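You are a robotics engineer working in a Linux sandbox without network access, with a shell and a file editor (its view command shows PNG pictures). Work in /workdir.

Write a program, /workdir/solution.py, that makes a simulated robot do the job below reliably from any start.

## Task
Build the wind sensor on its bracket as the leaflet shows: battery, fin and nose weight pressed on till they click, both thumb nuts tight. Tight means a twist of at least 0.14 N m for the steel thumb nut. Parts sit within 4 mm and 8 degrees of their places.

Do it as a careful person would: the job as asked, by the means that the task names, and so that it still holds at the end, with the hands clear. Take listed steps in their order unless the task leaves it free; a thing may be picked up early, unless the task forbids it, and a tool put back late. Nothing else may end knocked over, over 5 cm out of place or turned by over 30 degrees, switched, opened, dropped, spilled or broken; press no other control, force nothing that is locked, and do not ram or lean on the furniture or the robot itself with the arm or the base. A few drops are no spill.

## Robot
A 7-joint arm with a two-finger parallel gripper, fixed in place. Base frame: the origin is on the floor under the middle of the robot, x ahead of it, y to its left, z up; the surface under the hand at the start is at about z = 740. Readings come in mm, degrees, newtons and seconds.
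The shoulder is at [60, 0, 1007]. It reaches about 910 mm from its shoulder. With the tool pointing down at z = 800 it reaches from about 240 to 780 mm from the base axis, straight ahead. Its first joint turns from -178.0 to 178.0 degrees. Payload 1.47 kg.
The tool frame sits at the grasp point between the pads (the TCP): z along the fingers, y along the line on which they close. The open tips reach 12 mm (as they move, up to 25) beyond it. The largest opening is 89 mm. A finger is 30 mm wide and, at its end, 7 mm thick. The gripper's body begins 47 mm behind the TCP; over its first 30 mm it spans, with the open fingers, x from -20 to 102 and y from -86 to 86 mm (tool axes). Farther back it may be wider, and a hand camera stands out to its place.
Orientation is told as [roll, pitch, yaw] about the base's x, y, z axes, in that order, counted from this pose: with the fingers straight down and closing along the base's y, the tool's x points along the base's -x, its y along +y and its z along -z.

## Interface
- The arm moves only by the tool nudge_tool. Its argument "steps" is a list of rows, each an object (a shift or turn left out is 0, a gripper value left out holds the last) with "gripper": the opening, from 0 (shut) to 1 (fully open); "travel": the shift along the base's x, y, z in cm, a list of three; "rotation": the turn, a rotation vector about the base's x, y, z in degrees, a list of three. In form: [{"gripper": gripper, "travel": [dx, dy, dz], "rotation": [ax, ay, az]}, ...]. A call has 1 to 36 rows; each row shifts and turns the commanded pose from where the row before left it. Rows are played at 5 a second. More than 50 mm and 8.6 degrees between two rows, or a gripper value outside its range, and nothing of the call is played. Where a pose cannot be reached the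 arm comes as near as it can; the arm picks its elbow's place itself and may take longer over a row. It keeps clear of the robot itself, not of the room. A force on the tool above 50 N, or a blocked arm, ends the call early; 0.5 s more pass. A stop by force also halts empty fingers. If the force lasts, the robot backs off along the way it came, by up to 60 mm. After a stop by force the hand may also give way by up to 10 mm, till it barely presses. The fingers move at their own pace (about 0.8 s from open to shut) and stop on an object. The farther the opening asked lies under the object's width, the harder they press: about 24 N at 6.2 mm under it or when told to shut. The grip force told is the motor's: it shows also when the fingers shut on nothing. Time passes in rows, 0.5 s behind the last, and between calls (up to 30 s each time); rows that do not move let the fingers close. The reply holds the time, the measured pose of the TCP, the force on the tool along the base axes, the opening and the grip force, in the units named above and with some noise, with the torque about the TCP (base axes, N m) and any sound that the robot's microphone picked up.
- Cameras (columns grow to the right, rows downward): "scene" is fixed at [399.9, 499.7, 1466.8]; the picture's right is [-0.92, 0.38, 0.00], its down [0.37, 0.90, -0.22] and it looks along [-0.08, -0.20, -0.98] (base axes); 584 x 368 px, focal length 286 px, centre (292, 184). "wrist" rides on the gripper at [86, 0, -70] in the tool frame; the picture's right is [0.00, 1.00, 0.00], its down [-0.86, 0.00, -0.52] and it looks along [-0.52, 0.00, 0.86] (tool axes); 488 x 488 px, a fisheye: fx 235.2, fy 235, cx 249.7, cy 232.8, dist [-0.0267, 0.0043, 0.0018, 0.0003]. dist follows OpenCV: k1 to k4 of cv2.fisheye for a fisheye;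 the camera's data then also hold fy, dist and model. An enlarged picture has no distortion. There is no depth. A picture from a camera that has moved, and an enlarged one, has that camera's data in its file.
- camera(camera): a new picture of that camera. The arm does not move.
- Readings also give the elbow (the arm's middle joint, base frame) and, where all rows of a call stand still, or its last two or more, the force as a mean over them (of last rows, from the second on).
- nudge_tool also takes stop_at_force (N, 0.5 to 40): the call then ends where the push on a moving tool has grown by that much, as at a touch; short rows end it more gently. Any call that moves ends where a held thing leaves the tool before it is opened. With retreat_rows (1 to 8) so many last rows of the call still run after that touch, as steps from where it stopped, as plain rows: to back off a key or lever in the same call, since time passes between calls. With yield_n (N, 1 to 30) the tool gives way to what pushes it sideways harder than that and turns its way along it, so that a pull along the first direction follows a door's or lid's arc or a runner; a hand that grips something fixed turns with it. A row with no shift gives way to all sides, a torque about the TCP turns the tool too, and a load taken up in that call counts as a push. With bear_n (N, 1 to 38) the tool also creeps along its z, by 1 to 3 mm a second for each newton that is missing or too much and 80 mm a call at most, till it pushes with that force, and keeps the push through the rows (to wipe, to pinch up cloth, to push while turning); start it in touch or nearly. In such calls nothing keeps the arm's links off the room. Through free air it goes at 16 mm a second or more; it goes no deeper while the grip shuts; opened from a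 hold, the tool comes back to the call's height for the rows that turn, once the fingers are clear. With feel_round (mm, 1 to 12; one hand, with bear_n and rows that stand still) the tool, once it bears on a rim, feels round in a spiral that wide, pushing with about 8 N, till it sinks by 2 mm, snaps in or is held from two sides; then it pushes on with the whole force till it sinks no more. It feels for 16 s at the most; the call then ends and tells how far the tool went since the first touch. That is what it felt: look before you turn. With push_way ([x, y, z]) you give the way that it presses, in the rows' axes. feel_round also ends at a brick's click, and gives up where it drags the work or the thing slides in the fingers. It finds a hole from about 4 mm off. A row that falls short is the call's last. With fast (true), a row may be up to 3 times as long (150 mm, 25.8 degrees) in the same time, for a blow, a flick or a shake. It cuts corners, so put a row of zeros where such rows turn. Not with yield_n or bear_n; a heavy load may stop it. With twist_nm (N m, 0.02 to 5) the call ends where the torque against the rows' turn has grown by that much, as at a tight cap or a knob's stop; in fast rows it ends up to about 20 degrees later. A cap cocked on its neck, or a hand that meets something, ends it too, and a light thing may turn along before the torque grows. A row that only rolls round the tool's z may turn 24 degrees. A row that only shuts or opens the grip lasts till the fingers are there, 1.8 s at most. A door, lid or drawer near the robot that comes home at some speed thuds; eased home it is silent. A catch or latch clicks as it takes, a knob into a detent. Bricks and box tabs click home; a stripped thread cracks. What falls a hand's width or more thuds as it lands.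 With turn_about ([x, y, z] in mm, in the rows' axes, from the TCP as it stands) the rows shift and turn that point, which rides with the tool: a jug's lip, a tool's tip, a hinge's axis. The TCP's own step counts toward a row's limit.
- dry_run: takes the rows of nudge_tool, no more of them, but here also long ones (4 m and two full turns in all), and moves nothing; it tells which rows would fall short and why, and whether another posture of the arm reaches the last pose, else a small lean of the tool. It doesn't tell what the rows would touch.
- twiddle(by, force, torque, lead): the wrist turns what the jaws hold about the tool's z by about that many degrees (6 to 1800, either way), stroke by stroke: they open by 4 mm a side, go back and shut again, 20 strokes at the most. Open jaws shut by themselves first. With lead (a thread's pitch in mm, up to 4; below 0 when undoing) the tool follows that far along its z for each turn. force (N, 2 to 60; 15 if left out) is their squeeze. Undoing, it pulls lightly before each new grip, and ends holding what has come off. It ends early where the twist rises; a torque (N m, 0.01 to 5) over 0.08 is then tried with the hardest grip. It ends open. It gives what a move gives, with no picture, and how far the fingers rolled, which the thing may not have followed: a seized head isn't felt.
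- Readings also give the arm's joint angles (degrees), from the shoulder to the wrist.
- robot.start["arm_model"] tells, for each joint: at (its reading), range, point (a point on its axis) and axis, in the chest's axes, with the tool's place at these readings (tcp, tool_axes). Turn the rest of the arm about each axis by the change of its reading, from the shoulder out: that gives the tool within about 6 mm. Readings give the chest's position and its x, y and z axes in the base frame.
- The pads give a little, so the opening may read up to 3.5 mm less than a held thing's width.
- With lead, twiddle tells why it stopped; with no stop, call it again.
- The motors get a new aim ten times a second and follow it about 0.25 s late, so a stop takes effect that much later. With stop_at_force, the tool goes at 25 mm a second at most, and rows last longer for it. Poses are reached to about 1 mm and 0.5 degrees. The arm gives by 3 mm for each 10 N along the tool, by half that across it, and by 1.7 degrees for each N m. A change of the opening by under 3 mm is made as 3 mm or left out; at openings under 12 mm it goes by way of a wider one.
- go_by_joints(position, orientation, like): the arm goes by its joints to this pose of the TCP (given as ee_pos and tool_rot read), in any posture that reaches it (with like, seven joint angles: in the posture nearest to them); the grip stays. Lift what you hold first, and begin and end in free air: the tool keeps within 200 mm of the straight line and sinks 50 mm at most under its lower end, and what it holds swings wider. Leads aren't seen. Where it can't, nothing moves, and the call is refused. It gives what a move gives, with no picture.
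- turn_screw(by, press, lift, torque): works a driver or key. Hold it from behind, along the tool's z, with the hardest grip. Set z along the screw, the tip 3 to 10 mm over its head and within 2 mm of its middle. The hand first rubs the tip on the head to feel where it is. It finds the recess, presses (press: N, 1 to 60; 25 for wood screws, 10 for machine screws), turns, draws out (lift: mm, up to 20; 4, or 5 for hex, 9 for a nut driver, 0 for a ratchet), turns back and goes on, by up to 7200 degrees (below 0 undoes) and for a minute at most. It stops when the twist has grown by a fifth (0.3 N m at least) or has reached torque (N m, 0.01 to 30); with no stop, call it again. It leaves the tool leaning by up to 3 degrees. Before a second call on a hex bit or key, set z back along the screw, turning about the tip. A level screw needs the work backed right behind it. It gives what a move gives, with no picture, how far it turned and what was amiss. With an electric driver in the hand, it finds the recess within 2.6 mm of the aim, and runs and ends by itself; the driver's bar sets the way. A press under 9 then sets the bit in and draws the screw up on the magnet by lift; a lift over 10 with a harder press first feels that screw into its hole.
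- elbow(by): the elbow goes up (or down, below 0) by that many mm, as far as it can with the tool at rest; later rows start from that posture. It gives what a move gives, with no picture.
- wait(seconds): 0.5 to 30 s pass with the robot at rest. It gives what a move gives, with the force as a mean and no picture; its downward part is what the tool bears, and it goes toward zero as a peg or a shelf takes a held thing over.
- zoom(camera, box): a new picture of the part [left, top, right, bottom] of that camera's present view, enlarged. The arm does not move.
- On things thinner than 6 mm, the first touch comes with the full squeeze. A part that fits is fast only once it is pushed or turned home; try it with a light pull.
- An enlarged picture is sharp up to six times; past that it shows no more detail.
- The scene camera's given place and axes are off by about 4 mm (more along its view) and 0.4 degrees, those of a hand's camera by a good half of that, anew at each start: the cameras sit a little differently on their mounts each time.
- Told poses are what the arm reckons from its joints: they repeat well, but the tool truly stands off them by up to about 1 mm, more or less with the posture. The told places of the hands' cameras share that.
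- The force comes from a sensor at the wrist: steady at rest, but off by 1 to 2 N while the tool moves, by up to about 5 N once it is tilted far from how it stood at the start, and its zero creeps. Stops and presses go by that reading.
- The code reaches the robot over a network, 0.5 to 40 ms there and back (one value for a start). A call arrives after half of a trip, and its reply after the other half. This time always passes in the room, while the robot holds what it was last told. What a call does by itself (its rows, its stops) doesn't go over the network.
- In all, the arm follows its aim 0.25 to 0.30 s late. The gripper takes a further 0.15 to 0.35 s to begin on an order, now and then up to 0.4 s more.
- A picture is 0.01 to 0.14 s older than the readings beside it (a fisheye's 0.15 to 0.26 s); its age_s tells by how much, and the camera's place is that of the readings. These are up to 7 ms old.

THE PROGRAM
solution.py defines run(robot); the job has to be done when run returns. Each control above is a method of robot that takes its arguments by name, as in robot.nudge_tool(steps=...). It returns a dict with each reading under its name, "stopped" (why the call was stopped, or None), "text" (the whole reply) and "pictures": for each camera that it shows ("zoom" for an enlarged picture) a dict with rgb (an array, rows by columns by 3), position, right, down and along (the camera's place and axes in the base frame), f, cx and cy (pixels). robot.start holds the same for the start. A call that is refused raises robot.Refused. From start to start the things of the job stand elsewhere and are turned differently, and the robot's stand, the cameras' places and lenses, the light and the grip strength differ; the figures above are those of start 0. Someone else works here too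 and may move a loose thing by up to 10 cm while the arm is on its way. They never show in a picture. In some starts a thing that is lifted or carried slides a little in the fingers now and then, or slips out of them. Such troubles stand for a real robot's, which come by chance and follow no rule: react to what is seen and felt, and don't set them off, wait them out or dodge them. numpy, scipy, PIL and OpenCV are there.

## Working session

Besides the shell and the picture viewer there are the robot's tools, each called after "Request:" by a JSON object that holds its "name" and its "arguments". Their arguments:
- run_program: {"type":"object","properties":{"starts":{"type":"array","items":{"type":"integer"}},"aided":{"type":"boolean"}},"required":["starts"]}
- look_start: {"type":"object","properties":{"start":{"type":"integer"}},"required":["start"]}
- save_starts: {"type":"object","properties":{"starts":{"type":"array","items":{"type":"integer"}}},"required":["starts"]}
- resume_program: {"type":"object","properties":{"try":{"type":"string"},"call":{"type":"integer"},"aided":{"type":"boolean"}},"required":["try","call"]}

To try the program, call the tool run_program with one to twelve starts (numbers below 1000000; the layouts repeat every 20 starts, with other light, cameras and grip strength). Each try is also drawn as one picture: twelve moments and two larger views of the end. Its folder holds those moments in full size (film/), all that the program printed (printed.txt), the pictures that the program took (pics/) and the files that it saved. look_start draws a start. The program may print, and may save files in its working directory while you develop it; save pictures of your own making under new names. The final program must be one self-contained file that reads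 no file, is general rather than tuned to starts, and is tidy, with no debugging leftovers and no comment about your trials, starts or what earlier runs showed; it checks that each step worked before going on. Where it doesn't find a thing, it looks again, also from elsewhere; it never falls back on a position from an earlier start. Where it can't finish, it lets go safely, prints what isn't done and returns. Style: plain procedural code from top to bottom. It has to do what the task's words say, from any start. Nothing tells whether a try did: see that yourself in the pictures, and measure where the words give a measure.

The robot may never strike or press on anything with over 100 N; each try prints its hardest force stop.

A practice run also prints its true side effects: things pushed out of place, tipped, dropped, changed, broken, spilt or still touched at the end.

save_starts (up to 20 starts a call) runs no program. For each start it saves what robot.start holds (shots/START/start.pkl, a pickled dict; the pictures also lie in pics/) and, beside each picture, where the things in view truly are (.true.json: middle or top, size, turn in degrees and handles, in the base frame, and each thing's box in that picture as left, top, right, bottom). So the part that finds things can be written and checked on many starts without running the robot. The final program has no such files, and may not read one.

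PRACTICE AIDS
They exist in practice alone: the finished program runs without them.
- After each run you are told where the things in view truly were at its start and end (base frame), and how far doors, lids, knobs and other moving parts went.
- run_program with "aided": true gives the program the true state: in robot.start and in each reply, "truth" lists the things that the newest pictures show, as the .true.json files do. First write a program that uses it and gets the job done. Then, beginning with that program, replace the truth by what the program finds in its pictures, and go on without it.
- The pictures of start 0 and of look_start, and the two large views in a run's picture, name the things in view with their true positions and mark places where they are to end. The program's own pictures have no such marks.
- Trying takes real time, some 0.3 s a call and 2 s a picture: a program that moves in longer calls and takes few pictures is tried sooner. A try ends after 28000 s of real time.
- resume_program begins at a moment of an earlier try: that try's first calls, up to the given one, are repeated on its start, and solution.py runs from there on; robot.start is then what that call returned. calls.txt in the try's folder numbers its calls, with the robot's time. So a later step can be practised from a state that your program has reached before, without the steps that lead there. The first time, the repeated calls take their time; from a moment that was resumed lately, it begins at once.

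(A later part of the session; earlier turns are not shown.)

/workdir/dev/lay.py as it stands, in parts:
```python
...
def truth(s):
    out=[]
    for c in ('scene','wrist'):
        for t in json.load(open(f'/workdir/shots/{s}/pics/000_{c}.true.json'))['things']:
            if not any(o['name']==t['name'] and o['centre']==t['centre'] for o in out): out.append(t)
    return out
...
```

```bash
cd /workdir/dev; cat a_geom.py b_models.py
```

```text
"""Builds the wind sensor on its bracket, step by step as the leaflet shows.

Lengths are in mm and angles in degrees. A pose is a 4 x 4 matrix in the base frame.
Things are found by fitting edge models to the hand camera's pictures; every part is
measured again in the hand before it is fitted, and checked once it is in place.
"""
import itertools
from types import SimpleNamespace

import cv2
import numpy as np
from scipy import ndimage
from scipy.spatial.transform import Rotation

TABLE = 740.0
UP = np.array([0.0, 0.0, 1.0])


# ---------------------------------------------------------------- poses

def shift(x=0.0, y=0.0, z=0.0):
    T = np.eye(4)
    T[:3, 3] = x, y, z
    return T


def turn(x=0.0, y=0.0, z=0.0):
    """The pose that turns by this rotation vector."""
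    T = np.eye(4)
    T[:3, :3] = Rotation.from_rotvec([x, y, z], degrees=True).as_matrix()
    return T


def nudged(T, v):
    """T shifted by v[:3] and turned by v[3:], both in its own axes."""
    return T @ shift(*v[:3]) @ turn(*v[3:])


def inverse(T):
    return np.linalg.inv(T)


def apply(T, points):
    return np.asarray(points, float) @ T[:3, :3].T + T[:3, 3]


def rotvec(R):
    return Rotation.from_matrix(R[:3, :3]).as_rotvec(degrees=True)


def offset(A, B):
    """How B stands to A: shift and turn in A's axes."""
    D = inverse(A) @ B
    return np.r_[D[:3, 3], rotvec(D)]


def norm(v):
    return np.linalg.norm(v, axis=-1)


def unit(v):
    v = np.asarray(v, float)
    return v / (norm(v)[..., None] + 1e-12)


def wrap(angle, period=360.0):
    return (angle + period / 2) % period - period / 2


def heading(v):
    return np.degrees(np.arctan2(v[1], v[0]))


def yaw_of(T):
    return heading(T[:3, 0])


def lean_of(T):
    return np.degrees(np.arccos(np.clip(T[2, 2], -1, 1)))


def upright(point, yaw=0.0):
    return shift(*point) @ turn(z=yaw)


# ---------------------------------------------------------------- solids and edges

def box(x0, x1, y0, y1, z0, z1):
    """A solid is a box, cut down to a cylinder or a ball where round_in marks axes."""
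    return SimpleNamespace(lo=np.array([x0, y0, z0], float), hi=np.array([x1, y1, z1], float),
                           centre=np.zeros(3), round_in=np.zeros(3), radius=0.0)


def cylinder(radius, z0, z1, x=0.0):
    solid = box(x - radius, x + radius, -radius, radius, z0, z1)
    solid.centre, solid.round_in, solid.radius = np.array([x, 0.0, 0.0]), np.array([1.0, 1, 0]), radius
    return solid


def depth_in(solids, points):
    """How deep the points lie inside the solids (negative: their distance from them)."""
    best = np.full(points.shape[:-1], -np.inf)
    for s in solids:
        out = np.maximum(s.lo - points, points - s.hi)
        if s.radius:
            radial = norm((points - s.centre) * s.round_in) - s.radius
            out[..., 0] = radial
            if not s.round_in[2]:
                out[..., 1] = radial.clip(max=0)
        best = np.maximum(best, -norm(out.clip(min=0)) - out.max(-1).clip(max=0))
    return best


def hidden_by(solids, points, eye, slack=0.35):
    """Which points the solids hide from the eye."""
    ray = eye - points
    length = norm(ray)
    ray = unit(ray) + 1e-9
    hidden = np.zeros(len(points), bool)
    for s in solids:
        a, b = (s.lo + slack - points) / ray, (s.hi - slack - points) / ray
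        near, far = np.minimum(a, b).max(1), np.maximum(a, b).min(1)
        if s.radius:
            p, d = (points - s.centre) * s.round_in, ray * s.round_in
            dd, pd = (d * d).sum(1), (p * d).sum(1)
            root = np.sqrt((pd ** 2 - dd * ((p * p).sum(1) - (s.radius - slack) ** 2)).clip(min=0))
            near, far = np.maximum(near, (-pd - root) / dd), np.minimum(far, (-pd + root) / dd)
        hidden |= (far > near.clip(min=0) + 1e-6) & (near < length)
    return hidden


def line(a, b, step=1.5):
    """An edge is rows of a point and its tangent."""
    a, b = np.array(a, float), np.array(b, float)
    n = max(2, int(norm(b - a) / step))
    along = (np.arange(n)[:, None] + 0.5) / n
    return np.c_[a + (b - a) * along, np.tile(unit(b - a), (n, 1))]


def outline(corners, trim=0.0, step=1.5):
    corners = np.array(corners, float)
    pairs = zip(corners, np.roll(corners, -1, 0))
    return np.vstack([line(a + unit(b - a) * trim, b - unit(b - a) * trim, step) for a, b in pairs])


def rectangle(x0, x1, y0, y1, z, trim=0.5, step=1.5):
    return outline([(x0, y0, z), (x1, y0, z), (x1, y1, z), (x0, y1, z)], trim, step)


def uprights(x0, x1, y0, y1, z0, z1, step=1.5):
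    return np.vstack([line((x, y, z0), (x, y, z1), step) for x in (x0, x1) for y in (y0, y1)])


def box_edges(x0, x1, y0, y1, z0, z1, trim=1.0, step=1.5):
    return np.vstack([rectangle(x0, x1, y0, y1, z0, trim, step), rectangle(x0, x1, y0, y1, z1, trim, step),
                      uprights(x0, x1, y0, y1, z0 + trim, z1 - trim, step)])


def circle(radius, z, x=0.0, y=0.0):
    a = np.linspace(0, 2 * np.pi, int(12 + 3.2 * radius), endpoint=False)
    return np.c_[x + radius * np.cos(a), y + radius * np.sin(a), z + 0 * a, -np.sin(a), np.cos(a), 0 * a]


def moved_edge(T, edge):
    return np.c_[apply(T, edge[:, :3]), edge[:, 3:] @ T[:3, :3].T]


def silhouette(solid, eye):
    """The edge along which a round solid turns away from the eye."""
    to_eye = (eye - solid.centre) * solid.round_in
    ratio = min(solid.radius / (norm(to_eye) + 1e-9), 1.0)
    facing, spread = unit(to_eye), np.sqrt(1 - ratio ** 2)
    if solid.round_in[2]:
        u = unit(np.cross(facing, [1.0, 0.01, 0.02]))
        ring = np.eye(4)
        ring[:3] = np.c_[u, np.cross(facing, u), facing, solid.centre + facing * solid.radius * ratio]
        edge = moved_edge(ring, circle(solid.radius * spread, 0))
        return edge[((edge[:, :3] > solid.lo) & (edge[:, :3] < solid.hi - [0, 1, 0])).all(1)]
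    feet = [solid.centre + solid.radius * (facing * ratio + side * spread * np.cross(UP, facing)) for side in (-1, 1)]
    return np.vstack([line(f + UP * (solid.lo[2] + 1), f + UP * (solid.hi[2] - 1.5)) for f in feet])
from a_geom import *
# ---------------------------------------------------------------- the things

def skin(solids, step):
    """Points all over the surfaces of the solids."""
    points = []
    for s in solids:
        axes = [np.linspace(a, b, int(np.ceil((b - a) / step)) + 1) for a, b in zip(s.lo, s.hi)]
        grid = np.stack(np.meshgrid(*axes), -1).reshape(-1, 3)
        grid = grid[((grid == s.lo) | (grid == s.hi)).any(1)]
        if s.radius:
            out = (grid - s.centre) * s.round_in
            grid = grid - out * (1 - s.radius / (norm(out) + 1e-9)).clip(min=0)[:, None]
        points.append(grid)
    return np.vstack(points)


def thing(solids, edges, rounds=(), step=3.5, **more):
    """A model: its solids, its sharp edges, and the round solids whose silhouettes show."""
    return SimpleNamespace(solids=list(solids), edges=list(edges), rounds=list(rounds),
                           skin=skin(solids, step), **more)


def frame_of(x, y, hole_x, hole_y, z0, z1, at=0.0):
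    """Four walls round a rectangular hole."""
    return [box(at - x, at + x, -y, -hole_y, z0, z1), box(at - x, at + x, hole_y, y, z0, z1),
            box(at - x, at - hole_x, -y, y, z0, z1), box(at + hole_x, at + x, -y, y, z0, z1)]


POSTS = [cylinder(19.9, 26, 56, -120), cylinder(19.9, 26, 90, 120),
         cylinder(2.85, 57, 106.5, -120), cylinder(2.85, 91, 140.5, 120)]
BRACKET = thing(
    [box(-48, 48, -35, 35, 0, 6), cylinder(14, 6, 26), box(-102, 102, -10, 10, 26, 43), box(-23, 23, -16, 16, 26, 43)]
    + frame_of(23.4, 16.4, 18.5, 11.5, 43, 55.5) + POSTS,
    [rectangle(-11.2, -6.8, -4.2, 4.2, 43.1, step=0.7), rectangle(6.8, 11.2, -4.2, 4.2, 43.1, step=0.7),
     circle(2, 106.8, -120), circle(2, 140.8, 120), circle(12.45, 57, -120), circle(12.45, 91, 120),
     circle(19.95, 55.4, -120), circle(19.95, 89.4, 120), rectangle(-19.5, 19.5, -12.5, 12.5, 55),
     rectangle(-23.4, 23.4, -16.4, 16.4, 55.4, 4), rectangle(-47.9, 47.9, -34.8, 34.8, 6.3, 9, 3),
     circle(19.6, 26, -120), circle(19.6, 26, 120)], POSTS)

LEAFLET = thing([box(-210, 210, -96, 96, 0, 10)] + [box(-210, 210, -100 + 19.3 * k, 96, 0, 26.5 * (k + 1)) for k in range(10)], [], step=20)


def tip_of(opening):
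    """How far the fingertips reach beyond the TCP: they swing on links."""
    return np.sqrt(55.0 ** 2 - (opening / 2 - 9) ** 2) - 29.6


def hand_solids(opening):
    tip, half = tip_of(opening), opening / 2
    solids = [box(-27, 27, -52, 52, -100, -47), box(-37, 37, -52, 52, -190, -100), box(70, 108, -17, 17, -100, -64),
              box(30, 80, -7, 7, -125, -85), box(-56, -30, -19, 19, -122, -81)]
    for x, y0, y1, z0, z1 in ((15, half, half + 6.5, tip - 40, tip), (8.5, half + 6, half + 13.5, tip - 42, tip - 9),
                              (15, half + 2, half + 19, tip - 53, tip - 39), (15, half / 2, half + 30, -60, tip - 52),
                              (8, half, 53 + 0.39 * opening, -90, -34 - 0.2 * opening)):
        solids += [box(-x, x, y0, y1, z0, z1), box(-x, x, -y1, -y0, z0, z1)]
    return solids
```

```bash
cd /workdir/dev; cat c_fit.py d_arm.py
```

```text
from b_models import *
# ---------------------------------------------------------------- fitting models to pictures

def project(view, points):
    """Pixel places of points of the base frame."""
    p = (np.asarray(points, float) - view.pose[:3, 3]) @ view.pose[:3, :3]
    if view.fisheye is None:
        return view.middle + view.f * p[..., :2] / p[..., 2:].clip(min=1.0)
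    r = norm(p[..., :2]) + 1e-9
    a = np.arctan2(r, p[..., 2])
    bent = a * (1 + sum(k * a ** (2 * i + 2) for i, k in enumerate(view.fisheye)))
    return view.middle + view.f * p[..., :2] * (bent / r)[..., None]


def inside(view, pixels, margin=2.0):
    rows, columns = view.rgb.shape[:2]
    return ((pixels > margin) & (pixels < np.array([columns, rows]) - 1 - margin)).all(-1)


def sample(image, pixels):
    flat = pixels.reshape(-1, 2).astype(np.float32)
    padded = np.zeros((-(-len(flat) // 512) * 512 + 512, 2), np.float32)
    padded[:len(flat)] = flat
    values = cv2.remap(image, padded.reshape(-1, 512, 2), None, cv2.INTER_LINEAR, borderMode=cv2.BORDER_REPLICATE)
    return values.reshape(len(padded), -1)[:len(flat)].reshape(*pixels.shape[:-1], -1)


def make_view(picture):
    """A picture with its camera; blockers are the (solids, pose) of the hand as it stood."""
    told = np.eye(4)
    told[:3, :3] = Rotation.from_matrix(np.c_[picture["right"], picture["down"], picture["along"]]).as_matrix()
    told[:3, 3] = picture["position"]
    rgb = np.asarray(picture["rgb"], np.float32)
    return SimpleNamespace(rgb=rgb, tone=np.sqrt(cv2.GaussianBlur(rgb, (0, 0), 0.8) + 6), told=told,
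                           pose=told, f=picture["f"], middle=np.array([picture["cx"], picture["cy"]]) - 0.5,
                           fisheye=picture["dist"] if picture.get("model") == "fisheye" else None,
                           blockers=[])


def seen(view, points, others=()):
    """Which points of the base frame are in the picture and not behind the hand or the others."""
    eye = view.pose[:3, 3]
    ok = inside(view, project(view, points)) & ((points - eye) @ view.pose[:3, 2] > 10)
    for solids, T in list(others) + view.blockers:
        back = inverse(T)
        ok[ok] = ~hidden_by(solids, apply(back, points[ok]), apply(back, eye), slack=-0.3)
    return ok


def visible_edges(model, T, view, others=()):
    eye = apply(inverse(T), view.pose[:3, 3])
    edges = np.vstack(model.edges + [silhouette(s, eye) for s in model.rounds])
    edges = edges[~hidden_by(model.solids, edges[:, :3], eye)]
    edges = edges[norm(np.cross(edges[:, 3:], unit(eye - edges[:, :3]))) > 0.15]
    return edges[seen(view, apply(T, edges[:, :3]), others)]


def edge_normals(view, T, edges):
    """Pixel places, unit normals and pixels per mm of model edges."""
    points = apply(T, edges[:, :3])
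    pixels = project(view, points)
    tangent = unit(project(view, apply(T, edges[:, :3] + 0.2 * edges[:, 3:])) - pixels)
    away = points - view.pose[:3, 3]
    scale = view.f / (away @ view.pose[:3, 2] if view.fisheye is None else norm(away))
    return pixels, tangent @ [[0, 1], [-1, 0]], scale


def edge_matches(model, T, view, reach, others=()):
    """For each visible edge point, the three strongest steps of colour across it within reach."""
    edges = visible_edges(model, T, view, others)
    if len(edges) < 4:
        return None
    pixels, normal, scale = edge_normals(view, T, edges)
    half = int(max(3, reach * np.median(scale))) + 2
    across = np.arange(-half, half + 1.0)
    spots = pixels[:, None] + across[:, None] * normal[:, None]
    side = (normal @ [[0, 1], [-1, 0]])[:, None] * np.clip(0.5 * np.median(scale), 0.7, 2.5)
    profile = sum(sample(view.tone, spots + k * side) for k in (-1, -0.5, 0, 0.5, 1)) / 5
    slope = norm(profile[:, 2:] - profile[:, :-2]) * inside(view, spots[:, 1:-1], 1)
    a, b, c = slope[:, :-2], slope[:, 1:-1], slope[:, 2:]
    peaks = np.where((b >= a) & (b > c), b, 0)
    place = across[2:-2] + (0.5 * (a - c) / (a - 2 * b + c - 1e-6)).clip(-0.5, 0.5)
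    best = np.argsort(-peaks, 1)[:, :3]
    strength = np.take_along_axis(peaks, best, 1)
    return SimpleNamespace(view=view, points=edges[:, :3], normal=normal, scale=scale,
                           targets=(pixels * normal).sum(1)[:, None] + np.take_along_axis(place, best, 1),
                           strength=(strength - 0.12).clip(min=0) / (strength + 0.35))


def edge_errors(match, T, camera=None):
    """Distances in mm from the model's edge points to their candidate steps."""
    view = match.view if camera is None else SimpleNamespace(**{**vars(match.view), "pose": camera})
    across = (project(view, apply(T, match.points)) * match.normal).sum(1)
    return (match.targets - across[:, None]) / match.scale[:, None]


def settle(errors, strength, spread, start, width):
    """Robust least squares: errors(v) gives candidates' errors, spread is each parameter's prior."""
    v, free = start.copy(), np.flatnonzero(spread > 0)
    base = errors(start)
    slopes = np.stack([(base - errors(start + 0.01 * np.eye(len(v))[i]))[:, 0] / 0.01 for i in free], 1)
    rows = np.arange(len(base))
    for narrow in (1.0, 1.0, 0.8, 0.6, 0.5, 0.5):
        error = base - (slopes @ (v - start)[free])[:, None]
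        weight = strength / (1 + (error / (width * narrow)) ** 2) ** 2
        pick = weight.argmax(1)
        error, weight = error[rows, pick], weight[rows, pick] / (0.25 + 0.5 * width) ** 2
        normal = (slopes * weight[:, None]).T @ slopes + np.diag(spread[free] ** -2.0)
        v[free] += np.linalg.solve(normal, slopes.T @ (weight * error) - v[free] / spread[free] ** 2)
    return v


def fit(model, guess, views, spread, reach=3.0, others=()):
    """The pose near the guess at which the model's edges lie on the pictures' edges.

    spread tells how far each shift and turn, in the model's own axes, may be off. Also gives
    the share of the visible edges that found support.
    """
    spread, v, support = np.array(spread, float), np.zeros(6), 0.0
    for width in (reach, reach * 0.6, max(0.8, reach * 0.3), 0.7, 0.5):
        T = nudged(guess, v)
        matches = [m for m in (edge_matches(model, T, view, 1.5 * width, others) for view in views) if m]
        if not matches:
            return guess, 0.0
        strength = np.vstack([m.strength for m in matches])
        errors = lambda u: np.vstack([edge_errors(m, nudged(guess, u)) for m in matches])
        v = settle(errors, strength, spread, v, width)
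        blur = np.concatenate([np.maximum(0.45, 0.8 / m.scale) for m in matches])[:, None]
        support = ((abs(errors(v)) < blur) * (strength / 0.3).clip(max=1)).max(1).mean()
    return nudged(guess, v), support


def calibrate(model, guess, views, others=()):
    """How the camera sits on its mount, and the pose of a fixed thing seen from several sides."""
    spread, v = np.array([3, 3, 3, 0.4, 0.4, 0.4, 5, 5, 0.02, 0, 0, 2]), np.zeros(12)
    for width in (4.0, 3.0, 2.0, 1.2, 0.8, 0.6, 0.5):
        for view in views:
            view.pose = nudged(view.told, v[:6])
        matches = [m for m in (edge_matches(model, nudged(guess, v[6:]), view, 1.5 * width, others)
                               for view in views) if m]
        errors = lambda u: np.vstack([edge_errors(m, nudged(guess, u[6:]), nudged(m.view.told, u[:6]))
                                      for m in matches])
        v = settle(errors, np.vstack([m.strength for m in matches]), spread, v, width)
    for view in views:
        view.pose = nudged(view.told, v[:6])
    return nudged(np.eye(4), v[:6]), nudged(guess, v[6:])
from c_fit import *
# ---------------------------------------------------------------- the arm

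FULL_OPENING = 88.8
POINTING_DOWN = turn(y=180)
CAMERA = shift(85.7, 0, -70) @ turn(y=-31.15) @ turn(z=90)

arm = SimpleNamespace(robot=None, pose=None, joints=None, opening=FULL_OPENING, reply=None, mount=np.eye(4),
                      held=None, in_hand=None)
world = {}


class Trouble(Exception):
    """A step went wrong in a way that another try may put right."""


def note(reply):
    arm.reply, arm.joints, arm.opening = reply, np.array(reply["joint angles"], float), reply["width"]
    arm.pose = shift(*reply["ee_pos"])
    arm.pose[:3, :3] = Rotation.from_euler("xyz", reply["tool_rot"], degrees=True).as_matrix() @ POINTING_DOWN[:3, :3]
    return reply


def learn_arm(robot):
    arm.robot = robot
    note(robot.start)
    model, chest = robot.start["arm_model"], shift(*robot.start["chest position"])
    chest[:3, :3] = np.array(robot.start["chest axes"]).T
    arm.zero, arm.limits = np.array(model["at"]), np.array(model["range"]).T
    arm.points, arm.axes = apply(chest, model["point"]), unit(np.array(model["axis"]) @ chest[:3, :3].T)
    arm.start = arm.pose.copy()
    arm.shoulder = arm.points[0]
    arm.lens = make_view(robot.start["pictures"]["wrist"])


def forward(joints):
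    """The tool's pose, and a point and the axis of each joint."""
    turns = Rotation.from_rotvec(arm.axes * (joints - arm.zero)[:, None], degrees=True).as_matrix()
    R, t, points, axes = np.eye(3), np.zeros(3), np.zeros((7, 3)), np.zeros((7, 3))
    for i in range(7):
        points[i], axes[i] = R @ arm.points[i] + t, R @ arm.axes[i]
        R = R @ turns[i]
        t = points[i] - R @ arm.points[i]
    T = shift(*t)
    T[:3, :3] = R
    return T @ arm.start, points, axes


def solve_joints(T, joints):
    """Joint angles near these, with the elbow upright, that give the pose; None where out of reach."""
    joints = joints.copy()
    for _ in range(40):
        at, points, axes = forward(joints)
        error = np.r_[(T[:3, 3] - at[:3, 3]) / 300, np.radians(rotvec(T[:3, :3] @ at[:3, :3].T))]
        if norm(error) < 2e-3:
            bent = norm(points[5] - points[1]) < 646
            return joints if bent and (joints > arm.limits[0] + 3).all() and (joints < arm.limits[1] - 3).all() else None
        J = np.c_[np.cross(axes, at[:3, 3] - points) / 300, axes].T * [1, 1, 0.15, 1, 1, 1, 1]
        step = J.T @ np.linalg.solve(J @ J.T + (1e-4 + 0.02 * error @ error) * np.eye(6), error)
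        joints += np.degrees(step / max(1, 2.5 * abs(step).max())) * [1, 1, 0.15, 1, 1, 1, 1]
        joints[3] = max(joints[3], 26)
    return None


def azimuth(point):
    return heading(np.asarray(point) - arm.shoulder)


def reach_of(point):
    return norm((np.asarray(point) - arm.shoulder)[:2])


def tool_pose(point, yaw, lean=0.0, toward=0.0):
    """The tool at a point with its camera on the side away from yaw, its tip leaning toward a heading."""
    axis = np.array([np.sin(np.radians(toward)), -np.cos(np.radians(toward)), 0])
    return shift(*point) @ turn(*axis * lean) @ turn(z=yaw) @ POINTING_DOWN


def polar(T):
    """A tool pose as seen from the shoulder: azimuth, reach, height, lean out and aside, and roll."""
    local = turn(z=-azimuth(T[:3, 3])) @ T
    axis = np.cross(-UP, local[:3, 2])
    lean = unit(axis) * np.degrees(np.arccos(np.clip(-local[2, 2], -1, 1)))
    roll = wrap(yaw_of(turn(*-lean) @ local))
    return np.array([azimuth(T[:3, 3]), reach_of(T[:3, 3]), T[2, 3], lean[0], lean[1], roll])


def from_polar(p):
    return (shift(*arm.shoulder[:2]) @ turn(z=p[0]) @ shift(p[1], 0, p[2]) @ turn(p[3], p[4]) @ turn(z=p[5])
            @ POINTING_DOWN @ turn(z=180))


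def posture_for(T):
    """Joint angles for a pose, reached by leaning from the upright tool; None where out of reach."""
    p = polar(T)
    joints = np.array([p[0], 10.0, 0, 75, 0, 65, 0])
    joints = solve_joints(from_polar(p * [1, 0, 1, 0.5, 0.5, 0] + [0, min(p[1], 620), 0, 0, 0, 0]), joints)
    if joints is not None:
        joints = solve_joints(from_polar(p * [1, 1, 1, 1, 1, 0]), joints)
    if joints is not None:
        joints[6] = wrap(joints[6] - p[5])
        return joints if abs(joints[6]) < 171 else None


def obstacles(ignore=()):
    points = [apply(item.pose, item.model.skin) for name, item in world.items() if name not in ignore and name != arm.held]
    return np.vstack(points + [np.zeros((1, 3))])


def clearance(T, opening, points, joints=None, load=True):
    """The least distance from the hand, what it holds and the wrist to the table and the points."""
    solids = hand_solids(opening)
    local = apply(inverse(T), points)
    near = local[(abs(local - [25, 0, -80]) < [115, 115, 135]).all(1)]
    low = min(np.minimum(s.lo * T[2, :3], s.hi * T[2, :3]).sum() for s in solids) + T[2, 3]
    gaps = [30.0, -depth_in(solids, near).max(initial=-30), 3 * (low - TABLE)]
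    if arm.held and load:
        model = world[arm.held].model
        local = apply(inverse(arm.in_hand), local)
        gaps.append(-depth_in(model.solids, local[norm(local) < norm(model.skin).max() + 30]).max(initial=-30))
    if joints is not None:
        _, at, _ = forward(joints)
        flange = apply(T, [0, 0, -200])
        for centre in (flange, (flange + at[5]) / 2, at[5], 0.75 * at[5] + 0.25 * at[3], 0.5 * at[5] + 0.5 * at[3]):
            gaps.append(min(norm(points - centre).min(), centre[2] - TABLE) - 58)
    return min(gaps)


def rows_through(poses, opening=None):
    rows, last = [], arm.pose
    for T in poses:
        rows.append({"travel": ((T[:3, 3] - last[:3, 3]) / 10).tolist(),
                     "rotation": rotvec(T[:3, :3] @ last[:3, :3].T).tolist()})
        if opening is not None:
            rows[-1]["gripper"] = float(np.clip(opening / FULL_OPENING, 0, 1))
        last = T
    return rows


def between(A, B, step=25.0, swing=6.0):
    """Poses along the straight way from A to B."""
    v = offset(A, B)
    n = int(np.ceil(max(norm(v[:3]) / step, norm(v[3:]) / swing, 1e-3)))
    return [nudged(A, v * k / n) for k in range(1, n + 1)]


def play(poses, opening=None, **options):
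    rows = rows_through(poses, opening)
    for first in range(0, len(rows), 36):
        reply = note(arm.robot.nudge_tool(steps=rows[first:first + 36], **options))
        if reply["stopped"]:
            break
    return reply


def home_in(T, within=0.25):
    """Takes out what is left between the tool's measured pose and T."""
    for _ in range(3):
        v = offset(arm.pose, T)
        if norm(v[:3]) < within and norm(v[3:]) < within:
            break
        play(between(arm.pose, T) + [T])


def swing_between(a, b):
    """Poses along a way that swings round the shoulder, between two polar poses."""
    length = norm(np.r_[np.radians(b[0] - a[0]) * max(a[1], b[1]), b[1:3] - a[1:3]])
    d = b - a
    angle = abs(d[0] + d[5]) + norm(d[3:5]) + 0.02 * abs(d[0]) * max(norm(a[3:5]), norm(b[3:5]))
    n = int(np.ceil(max(length / 42, angle / 8, 1e-3)))
    return [from_polar(a + d * k / n) for k in range(1, n + 1)]


def way_is_free(poses, points, opening, room):
    """The arm can follow the poses, and keeps clear on the way; the ends may be tighter."""
    joints = arm.joints
    ends = [min(room, clearance(T, opening, points) - 1) for T in (arm.pose, poses[-1])]
    for last, T in zip([arm.pose] + poses, poses):
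        before, joints = joints, solve_joints(T, joints)
        if joints is None or abs(joints - before).max() > 35:
            return False
    for last, T in zip([arm.pose] + poses, poses):
        for between_pose in between(last, T, 15, 4):
            out = [norm(between_pose[:3, 3] - end[:3, 3]) for end in (arm.pose, poses[-1])]
            wanted = min(room, ends[0] + 0.1 * max(0, out[0] - 30), ends[1] + 0.1 * max(0, out[1] - 30))
            if clearance(between_pose, opening, points) < wanted:
                return False
    return True


def plan_way(T, ignore=(), room=14.0):
    """Poses from here to T: straight if that is free, else over the top of things."""
    points, a, goal = obstacles(ignore), polar(arm.pose), polar(T)
    goal[0] = a[0] + wrap(goal[0] - a[0])
    posture = posture_for(T)
    rolled = 0.0 if posture is None else arm.joints[6] - posture[6]
    rolls = sorted(goal[5] + np.array([-360.0, 0, 360]), key=lambda roll: abs(roll - a[5] - rolled))[:2]
    for roll, (height, limit) in itertools.product(rolls, ((0, 0), (900, 999), (950, 999), (1000, 999), (960, 620),
                                                           (1020, 560), (1060, 460))):
        b = np.r_[goal[:5], roll]
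        stops = [a, b]
        if height:
            over = [np.r_[p[0], min(p[1], limit), max(p[2], height), p[3:] * [limit > 600, limit > 600, 1]] for p in stops]
            lifted = [p + [0, 0, np.clip(height - p[2], 0, 60), 0, 0, 0] for p in stops]
            stops = [a, lifted[0], over[0], over[1], lifted[1], b]
        poses = [P for p, q in zip(stops, stops[1:]) if abs(p - q).max() > 0.01 for P in swing_between(p, q)] or [T]
        if way_is_free(poses, points, arm.opening, room):
            return poses
    return None


def travel(T, ignore=(), exact=False):
    """Goes to T through free air and comes to rest there."""
    for _ in range(3):
        poses = plan_way(T, ignore)
        if poses is None:
            raise Trouble("no free way for the hand")
        reply = play(poses + [T])
        if reply["stopped"]:
            raise Trouble(f"stopped on the way ({reply['stopped']})")
        v = offset(arm.pose, T)
        if norm(v[:3]) < 5 and norm(v[3:]) < 2:
            return home_in(T) if exact else None
        print("DBG short", v.round(1), arm.joints, reply["text"][-200:])
    raise Trouble("the arm falls short")


# ---------------------------------------------------------------- looking

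def hand_view(picture):
    """A view from the hand camera, tied to the tool's pose and corrected for how the camera sits."""
    view = make_view(picture)
    view.tool = view.pose @ inverse(CAMERA)
    view.tool[:3, 3] = arm.pose[:3, 3]
    view.told = view.tool @ CAMERA
    view.pose = view.told @ arm.mount
    view.blockers = [(hand_solids(arm.opening)[5:], view.tool)]
    return view


def snap(points, margin=8.0):
    """An enlarged picture from the hand camera that takes in these points."""
    arm.lens.pose = arm.pose @ CAMERA
    points = np.atleast_2d(points)
    pixels = project(arm.lens, points)
    half = np.ptp(pixels, axis=0).max() / 2 + margin * arm.lens.f / norm(points - arm.lens.pose[:3, 3]).min()
    half = np.clip(half, 28, 150)
    middle = np.clip((pixels.min(0) + pixels.max(0)) / 2, half + 10, 478 - half)
    reply = arm.robot.zoom(camera="wrist", box=[int(round(v)) for v in np.r_[middle - half, middle + half]])
    view = hand_view(reply["pictures"]["zoom"])
    keep_view(view, reply)  # DBG
    return view


def looking_at(point, yaw, distance, lean=0.0, toward=0.0, slant=22.0):
    """The tool pose that has the point at this distance from the camera, slant degrees off the tool's z."""
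    T = tool_pose(point, yaw, lean, toward)
    sight = np.array([-np.sin(np.radians(slant)), 0, np.cos(np.radians(slant))])
    return T @ shift(*-(CAMERA[:3, 3] + distance * sight))
```

```bash
cd /workdir/dev; cat dbg.py dv.py e1.py lay.py
```

```text
import pickle, time, os
VIEWS=[]
def keep_view(view,reply):
    p=dict(reply["pictures"]["zoom"]); p.pop('rgb'); VIEWS.append(dict(pic=p,tool=arm.pose.copy(),opening=arm.opening,joints=arm.joints.copy(),mount=arm.mount.copy(),held=arm.held,in_hand=arm.in_hand,truth=reply.get('truth'),world={k:v.pose.copy() for k,v in world.items()}))
    view.n=len(VIEWS)-1
    pickle.dump(VIEWS,open('views.pkl','wb'))
np.set_printoptions(suppress=True,precision=2,linewidth=170)
import sys; sys.path.insert(0,'/workdir/dev')
from d_arm import *
import tri,glob,pickle
np.set_printoptions(suppress=True,precision=2,linewidth=170)
def views(run,mount=np.eye(4)):
    out={}
    for f in sorted(glob.glob(f'/workdir/runs/{run}*/pics/*zoom.json')):
        n=int(f.split('/')[-1][:3]); out[n]=make_view(tri.load(run,n)); out[n].n=n; out[n].pose=out[n].told@mount
    return out
def overlay(view,items,gamma=.7,up=1,others=()):
    im=(255*(view.rgb/255)**gamma).astype(np.uint8); im=cv2.resize(im,None,fx=up,fy=up,interpolation=cv2.INTER_CUBIC)
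    for m,T in items:
        e=visible_edges(m,T,view,others)
        for u in project(view,apply(T,e[:,:3])): cv2.circle(im,tuple((((u+.5)*up-.5)*16).astype(int)),14,(0,255,0),-1,cv2.LINE_AA,4)
    cv2.putText(im,str(getattr(view,'n','')),(3,14),0,.5,(255,0,255))
    return im
def ortho(view,T,xr,yr,s,gamma=.6,grid=5):
    X,Y=np.meshgrid(np.arange(*xr,1/s),np.arange(yr[1],yr[0],-1/s))
    im=sample(view.rgb,project(view,apply(T,np.stack([X,Y,0*X],-1))))
    im=(255*(im/255)**gamma).astype(np.uint8); g=im.copy()
    for x in range(int(np.ceil(xr[0]/grid))*grid,int(xr[1])+1,grid):
        u=int(round((x-xr[0])*s)); cv2.line(g,(u,0),(u,9999),(0,255,0) if x==0 else (255,255,0))
        if x%(2*grid)==0: cv2.putText(im,str(x),(u+1,10),0,.35,(255,0,255)); cv2.putText(g,str(x),(u+1,10),0,.35,(255,0,255))
    for y in range(int(np.ceil(yr[0]/grid))*grid,int(yr[1])+1,grid):
        u=int(round((yr[1]-y)*s)); cv2.line(g,(0,u),(9999,u),(0,255,0) if y==0 else (255,255,0))
        if y%(2*grid)==0: cv2.putText(im,str(y),(0,u-1),0,.35,(255,0,255)); cv2.putText(g,str(y),(0,u-1),0,.35,(255,0,255))
    return cv2.addWeighted(im,.7,g,.3,0)
def sheet(ims,cols,name):
    h=max(i.shape[0] for i in ims); w=max(i.shape[1] for i in ims)
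    W=np.zeros((h*(-(-len(ims)//cols)),w*cols,3),np.uint8)
    for k,i in enumerate(ims): W[k//cols*h:k//cols*h+i.shape[0],k%cols*w:k%cols*w+i.shape[1]]=i
    cv2.imwrite(f'/workdir/pics/{name}.png',W[...,::-1])
def per_edge(model,T,vs,width=.8):
    "offset (dx,dy,dz,grow) per edge curve"
    for k,e in enumerate(model.edges+model.rounds):
        rnd=k>=len(model.edges)
        m1=thing(model.solids,[] if rnd else [e],[e] if rnd else [])
        ms=[m for m in (edge_matches(m1,T,v,width*1.5) for v in vs) if m]
        if not ms: print(k,'unseen'); continue
        c=e.centre if rnd else e[:,:3].mean(0); ext=np.ones(3)*e.radius if rnd else np.maximum(abs(e[:,:3]-c).max(0),1e-3)
        P=[m.points.copy() for m in ms]
        def errors(u):
            o=[]
            for m,p in zip(ms,P):
                m.points=p+u[:3]+(p-c)/ext*u[3:]*(ext>.1)*(e.round_in if rnd else 1); o.append(edge_errors(m,T))
            return np.vstack(o)
        st=np.vstack([m.strength for m in ms]); v=np.zeros(6)
        for w in (width,.5,.3): v=settle(errors,st,np.ones(6),v,w)
        er=errors(v); sup=((abs(er)<.3)*(st>.1)).max(1).mean()
        print(k,'round' if rnd else 'edge','c',c,'half',ext,'shift',v[:3],'grow',v[3:],'n',len(st),'sup %.2f'%sup)
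def bundle(model,T,groups,spread,free_xy=True,widths=(1.,.6,.4,.3),names=None):
    "joint per-group pose and per-edge shift/grow"
    items=model.edges+model.rounds; ne=len(items); G=len(groups)
    v=np.zeros(6*G+6*ne); sp=np.r_[np.tile(spread,G),np.zeros(6*ne)]
    info=[]
    for k,e in enumerate(items):
        rnd=k>=len(model.edges)
        c=e.centre if rnd else (e[:,:3].max(0)+e[:,:3].min(0))/2; ext=e.round_in*e.radius if rnd else abs(e[:,:3]-c).max(0)
        circ=rnd or (abs(ext[0]-ext[1])<.1*ext[0] and norm(e[:,:2]-c[:2]).std()<.05*ext[0])
        info.append((c,ext,circ,rnd))
        s=sp[6*G+6*k:6*G+6*k+6]
        s[:2]=.5*free_xy; s[2]=0 if rnd else .7; s[3:]=(ext>.1)*.7
        if circ: s[4:]=0
    def de(k,p,u):
        c,ext,circ,rnd=info[k]; g=u[3:]*1 if not circ else np.ones(3)*u[3]
        return p+u[:3]+(p-c)/np.maximum(ext,1e-3)*g*(ext>.1)
    for w in widths:
        M=[]
        for g,vs in enumerate(groups):
            Tg=nudged(T,v[6*g:6*g+6])
            for view in vs:
                eye=apply(inverse(Tg),view.pose[:3,3]); ed=[];ids=[];raw=[]
                for k,e in enumerate(items):
                    e=visible_edges(thing(model.solids,[] if info[k][3] else [e],[e] if info[k][3] else []),Tg,view)
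                    raw.append(e[:,:3].copy()); e[:,:3]=de(k,e[:,:3],v[6*G+6*k:][:6]); ed.append(e); ids.append(np.full(len(e),k))
                ed=np.vstack(ed)
                if len(ed)<4: continue
                import c_fit; old=c_fit.visible_edges; c_fit.visible_edges=lambda *a:ed
                m=edge_matches(model,Tg,view,1.5*w); c_fit.visible_edges=old
                m.raw=np.vstack(raw); m.ids=np.concatenate(ids); m.g=g; M.append(m)
        C=np.array([i[0] for i in info]); E=np.array([i[1] for i in info]); circ=np.array([i[2] for i in info])
        def errors(u):
            U=u[6*G:].reshape(-1,6); Gr=np.where(circ[:,None],U[:,3:4],U[:,3:])*(E>.1)/np.maximum(E,1e-3); Ts=[nudged(T,u[6*g:6*g+6]) for g in range(G)]; o=[]
            for m in M:
                m.points=m.raw+U[m.ids,:3]+(m.raw-C[m.ids])*Gr[m.ids]; o.append(edge_errors(m,Ts[m.g]))
            return np.vstack(o)
        st=np.vstack([m.strength for m in M]); v=settle(errors,st,sp,v,w)
    er=errors(v); ids=np.concatenate([m.ids for m in M]); sup=((abs(er)<.25)*(st>.1)).max(1)
    for g in range(G): print('group',groups[g][0].n,v[6*g:6*g+6])
    for k in range(ne):
        c,ext,circ,rnd=info[k]; u=v[6*G+6*k:][:6]
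        if rnd: print(k,'round',items[k].lo[2],items[k].hi[2],'c',c+u[:3],'r %.2f'%(items[k].radius+u[3]),end=' ')
        elif circ: print(k,'circle c',c+u[:3],'r %.2f'%(norm(items[k][:,:2]-c[:2]).mean()+u[3]),'d',u[[0,1,2,3]],end=' ')
        else: print(k,'edge lo',c+u[:3]-ext-u[3:],'hi',c+u[:3]+ext+u[3:],'d',u,end=' ')
        print('n',(ids==k).sum(),'sup %.2f'%(sup[ids==k].mean() if (ids==k).any() else 0))
    return [nudged(T,v[6*g:6*g+6]) for g in range(G)]

def runviews(run,mount=None,only=None):
    d=glob.glob(f'/workdir/runs/{run}*')[0]; V=pickle.load(open(d+'/views.pkl','rb')); fs=sorted(glob.glob(d+'/pics/*zoom.png'))[-len(V):]; out=[]
    for k,(v,f) in enumerate(zip(V,fs)):
        if only is not None and k not in only: out.append(None); continue
        arm.pose=v['tool']; arm.opening=v['opening']; arm.mount=v['mount'] if mount is None else mount
        w=hand_view({**v['pic'],'rgb':cv2.imread(f)[...,::-1]}); w.n=k; w.name=v.get('name'); w.rec=v; out.append(w)
    return out
def run(robot):
    learn_arm(robot); t0=time.time()
    world['bracket']=SimpleNamespace(model=BRACKET,pose=upright((530.5,347.7,740),-44.8)); world['leaflet']=SimpleNamespace(model=LEAFLET,pose=upright((709,602,740),-40))
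    world['fin']=SimpleNamespace(model=thing([box(-40,40,-25,25,0,90)],[]),pose=upright((772,163,740),-53))
    T=robot.start['truth']
    def g(n,k=0): return [t for t in T if t['name']==n][k]
    def see(name,P,h,yaw,d,lean=0,slant=22):
        try: travel(looking_at(P,yaw,d,lean,yaw,slant))
        except Trouble as e: print('skip',name,yaw,lean,e); return False
        snap(P,h); VIEWS[-1]['name']=name; print(name,yaw,lean,len(VIEWS)-1,arm.joints,posture_for(arm.pose)); return True
    for n,k,h,d in [('wind cup',0,48,210),('cup stand',0,105,250),('bearing',1,20,190),('steel thumb nut',1,22,190),('rotor hub',0,36,230),('sensor battery',0,30,230),('vane arm',0,100,290),('tail fin',0,60,240),('nose weight',0,20,250)]:
        t=g(n,k); P=np.array(t['centre']); az=azimuth(P)
        for y,lean,sl in ((30,0,22),(25,35,28),(90,0,22),(95,30,28),(150,0,22),(180,25,28),(210,0,22),(270,0,22),(275,30,28),(330,0,22),(335,35,28)):
            if see(n,P,h,az+y,d+(40 if lean else 0),lean,sl) and h>=100:
                a=np.radians(t['yaw']); u=np.array([np.cos(a),np.sin(a),0])
                for s in (-55,55): snap(P+u*s,50); VIEWS[-1]['name']=n
    for w in (88.8,60,40,22,6):
        play([arm.pose]*3,w); note(robot.wait(seconds=.5))
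        snap(apply(arm.pose,[[0,w/2,10],[0,-w/2,10]]),30); VIEWS[-1]['name']='hand'
    pickle.dump(VIEWS,open('views.pkl','wb'))
    print('T',time.time()-t0)
import json,pickle,numpy as np
def truth(s):
    out=[]
    for c in ('scene','wrist'):
        for t in json.load(open(f'/workdir/shots/{s}/pics/000_{c}.true.json'))['things']:
            if not any(o['name']==t['name'] and o['centre']==t['centre'] for o in out): out.append(t)
    return out
if __name__=='__main__':
  import cv2
  W=np.full((4*420,5*400,3),255,np.uint8)
  for s in range(20):
    T=truth(s); d=pickle.load(open(f'shots/{s}/start.pkl','rb'))
    odd=[(t['name'],t['centre'],t['tilt'],t['foot_top_z']) for t in T if (t['name']=='wind cup' and (t['centre'][2]!=748 or t['tilt']!=90)) or (t['name']!='wind cup' and t['tilt']!=0)]
    far=max(T,key=lambda t:np.hypot(t['centre'][0]-60,t['centre'][1])*(t['name'] not in('leaflet',)))
    near=min(T,key=lambda t:np.hypot(t['centre'][0]-60,t['centre'][1]))
    print(s,len(T),d['ee_pos'],d['tool_rot'],d['arm_model']['point'][0],d['chest position'][2],'far',far['name'],round(np.hypot(far['centre'][0]-60,far['centre'][1])),'near',round(np.hypot(near['centre'][0]-60,near['centre'][1])),odd, [(t['centre'],t['yaw']) for t in T if t['name'] in('cup stand','leaflet')], round(d['pictures']['wrist']['f']))
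    im=W[(s//5)*420:(s//5+1)*420,(s%5)*400:(s%5+1)*400]
    f=lambda x,y:(int(220-y*.25),int(340-x*.3*.25/.3))
    cv2.circle(im,f(60,0),int(720*.25),(200,200,200)); cv2.circle(im,f(60,0),10,(0,0,0)); cv2.putText(im,str(s),(10,30),0,1,(0,0,0))
    for t in T:
        a=np.radians(t['yaw']); u=np.array([np.cos(a),np.sin(a)]);v=np.array([-u[1],u[0]]); c=np.array(t['centre'][:2]); sx,sy=t['size'][:2]
        if t['name']=='wind cup': sy=40
        P=np.array([f(*(c+u*i*sx/2+v*j*sy/2)) for i,j in((1,1),(1,-1),(-1,-1),(-1,1))])
        cv2.polylines(im,[P],True,{'wind cup':(0,0,0),'tail fin':(0,0,255),'sensor battery':(255,0,0),'nose weight':(0,160,255),'cup stand':(0,80,160)}.get(t['name'],(100,130,100)))
  cv2.imwrite('pics/lay.png',W)
```

```bash
cd /workdir; ls -t pics | head -40; ls start0/pics; python3 -c "
import sys; sys.path.insert(0,'dev')
from lay import truth
for t in truth(0): print(t)
"
```

```text
m2.png
m1.png
gr.png
lay.png
leaf.png
all1.png
all0.png
000_scene.json
000_scene.png
000_wrist.json
000_wrist.png
{'name': 'bearing', 'centre': [510.0, 454.0, 751.0], 'size': [22.0, 22.0, 22.0], 'yaw': 117.0, 'tilt': 0, 'foot_top_z': [740.0, 762.0], 'box': [237, 245, 247, 255]}
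{'name': 'bearing', 'centre': [226.0, 513.0, 751.0], 'size': [22.0, 22.0, 22.0], 'yaw': 125.0, 'tilt': 0, 'foot_top_z': [740.0, 762.0], 'box': [353, 222, 363, 232]}
{'name': 'rotor hub', 'centre': [455.0, 277.0, 754.0], 'size': [56.0, 56.0, 28.0], 'yaw': -60.0, 'tilt': 0, 'foot_top_z': [740.0, 768.0], 'box': [227, 166, 250, 188]}
{'name': 'wind cup', 'centre': [151.0, 577.0, 748.0], 'size': [78.0, 23.0, 40.0], 'yaw': 162.0, 'tilt': 90, 'foot_top_z': [730.0, 767.0], 'box': [380, 231, 414, 248]}
{'name': 'wind cup', 'centre': [407.0, 495.0, 748.0], 'size': [78.0, 23.0, 40.0], 'yaw': 66.0, 'tilt': 90, 'foot_top_z': [730.0, 767.0], 'box': [279, 233, 296, 265]}
{'name': 'wind cup', 'centre': [621.0, 453.0, 748.0], 'size': [78.0, 23.0, 40.0], 'yaw': -95.0, 'tilt': 90, 'foot_top_z': [730.0, 767.0], 'box': [188, 253, 211, 286]}
{'name': 'vane arm', 'centre': [658.0, 277.0, 754.0], 'size': [190.0, 20.0, 28.0], 'yaw': -69.0, 'tilt': 0, 'foot_top_z': [740.0, 768.0], 'box': [137, 179, 189, 236]}
{'name': 'tail fin', 'centre': [776.0, 158.0, 787.0], 'size': [48.0, 4.0, 84.0], 'yaw': -53.0, 'tilt': 0, 'foot_top_z': [745.0, 829.0], 'box': [75, 169, 111, 186]}
{'name': 'nose weight', 'centre': [857.0, 192.0, 751.0], 'size': [20.0, 20.0, 22.0], 'yaw': 146.0, 'tilt': 0, 'foot_top_z': [740.0, 762.0], 'box': [71, 202, 84, 211]}
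{'name': 'sensor battery', 'centre': [540.0, 229.0, 756.0], 'size': [36.0, 22.0, 32.0], 'yaw': 139.0, 'tilt': 0, 'foot_top_z': [740.0, 772.0], 'box': [190, 164, 210, 179]}
{'name': 'steel thumb nut', 'centre': [287.0, 284.0, 748.0], 'size': [28.0, 28.0, 16.0], 'yaw': -112.0, 'tilt': 0, 'foot_top_z': [740.0, 756.0], 'box': [294, 149, 304, 161]}
{'name': 'steel thumb nut', 'centre': [340.0, 366.0, 748.0], 'size': [28.0, 28.0, 16.0], 'yaw': 37.0, 'tilt': 0, 'foot_top_z': [740.0, 756.0], 'box': [287, 185, 298, 197]}
{'name': 'cup stand', 'centre': [289.0, 571.0, 752.0], 'size': [190.0, 76.0, 24.0], 'yaw': -45.0, 'tilt': 0, 'foot_top_z': [740.0, 763.0], 'box': [303, 230, 388, 290]}
```

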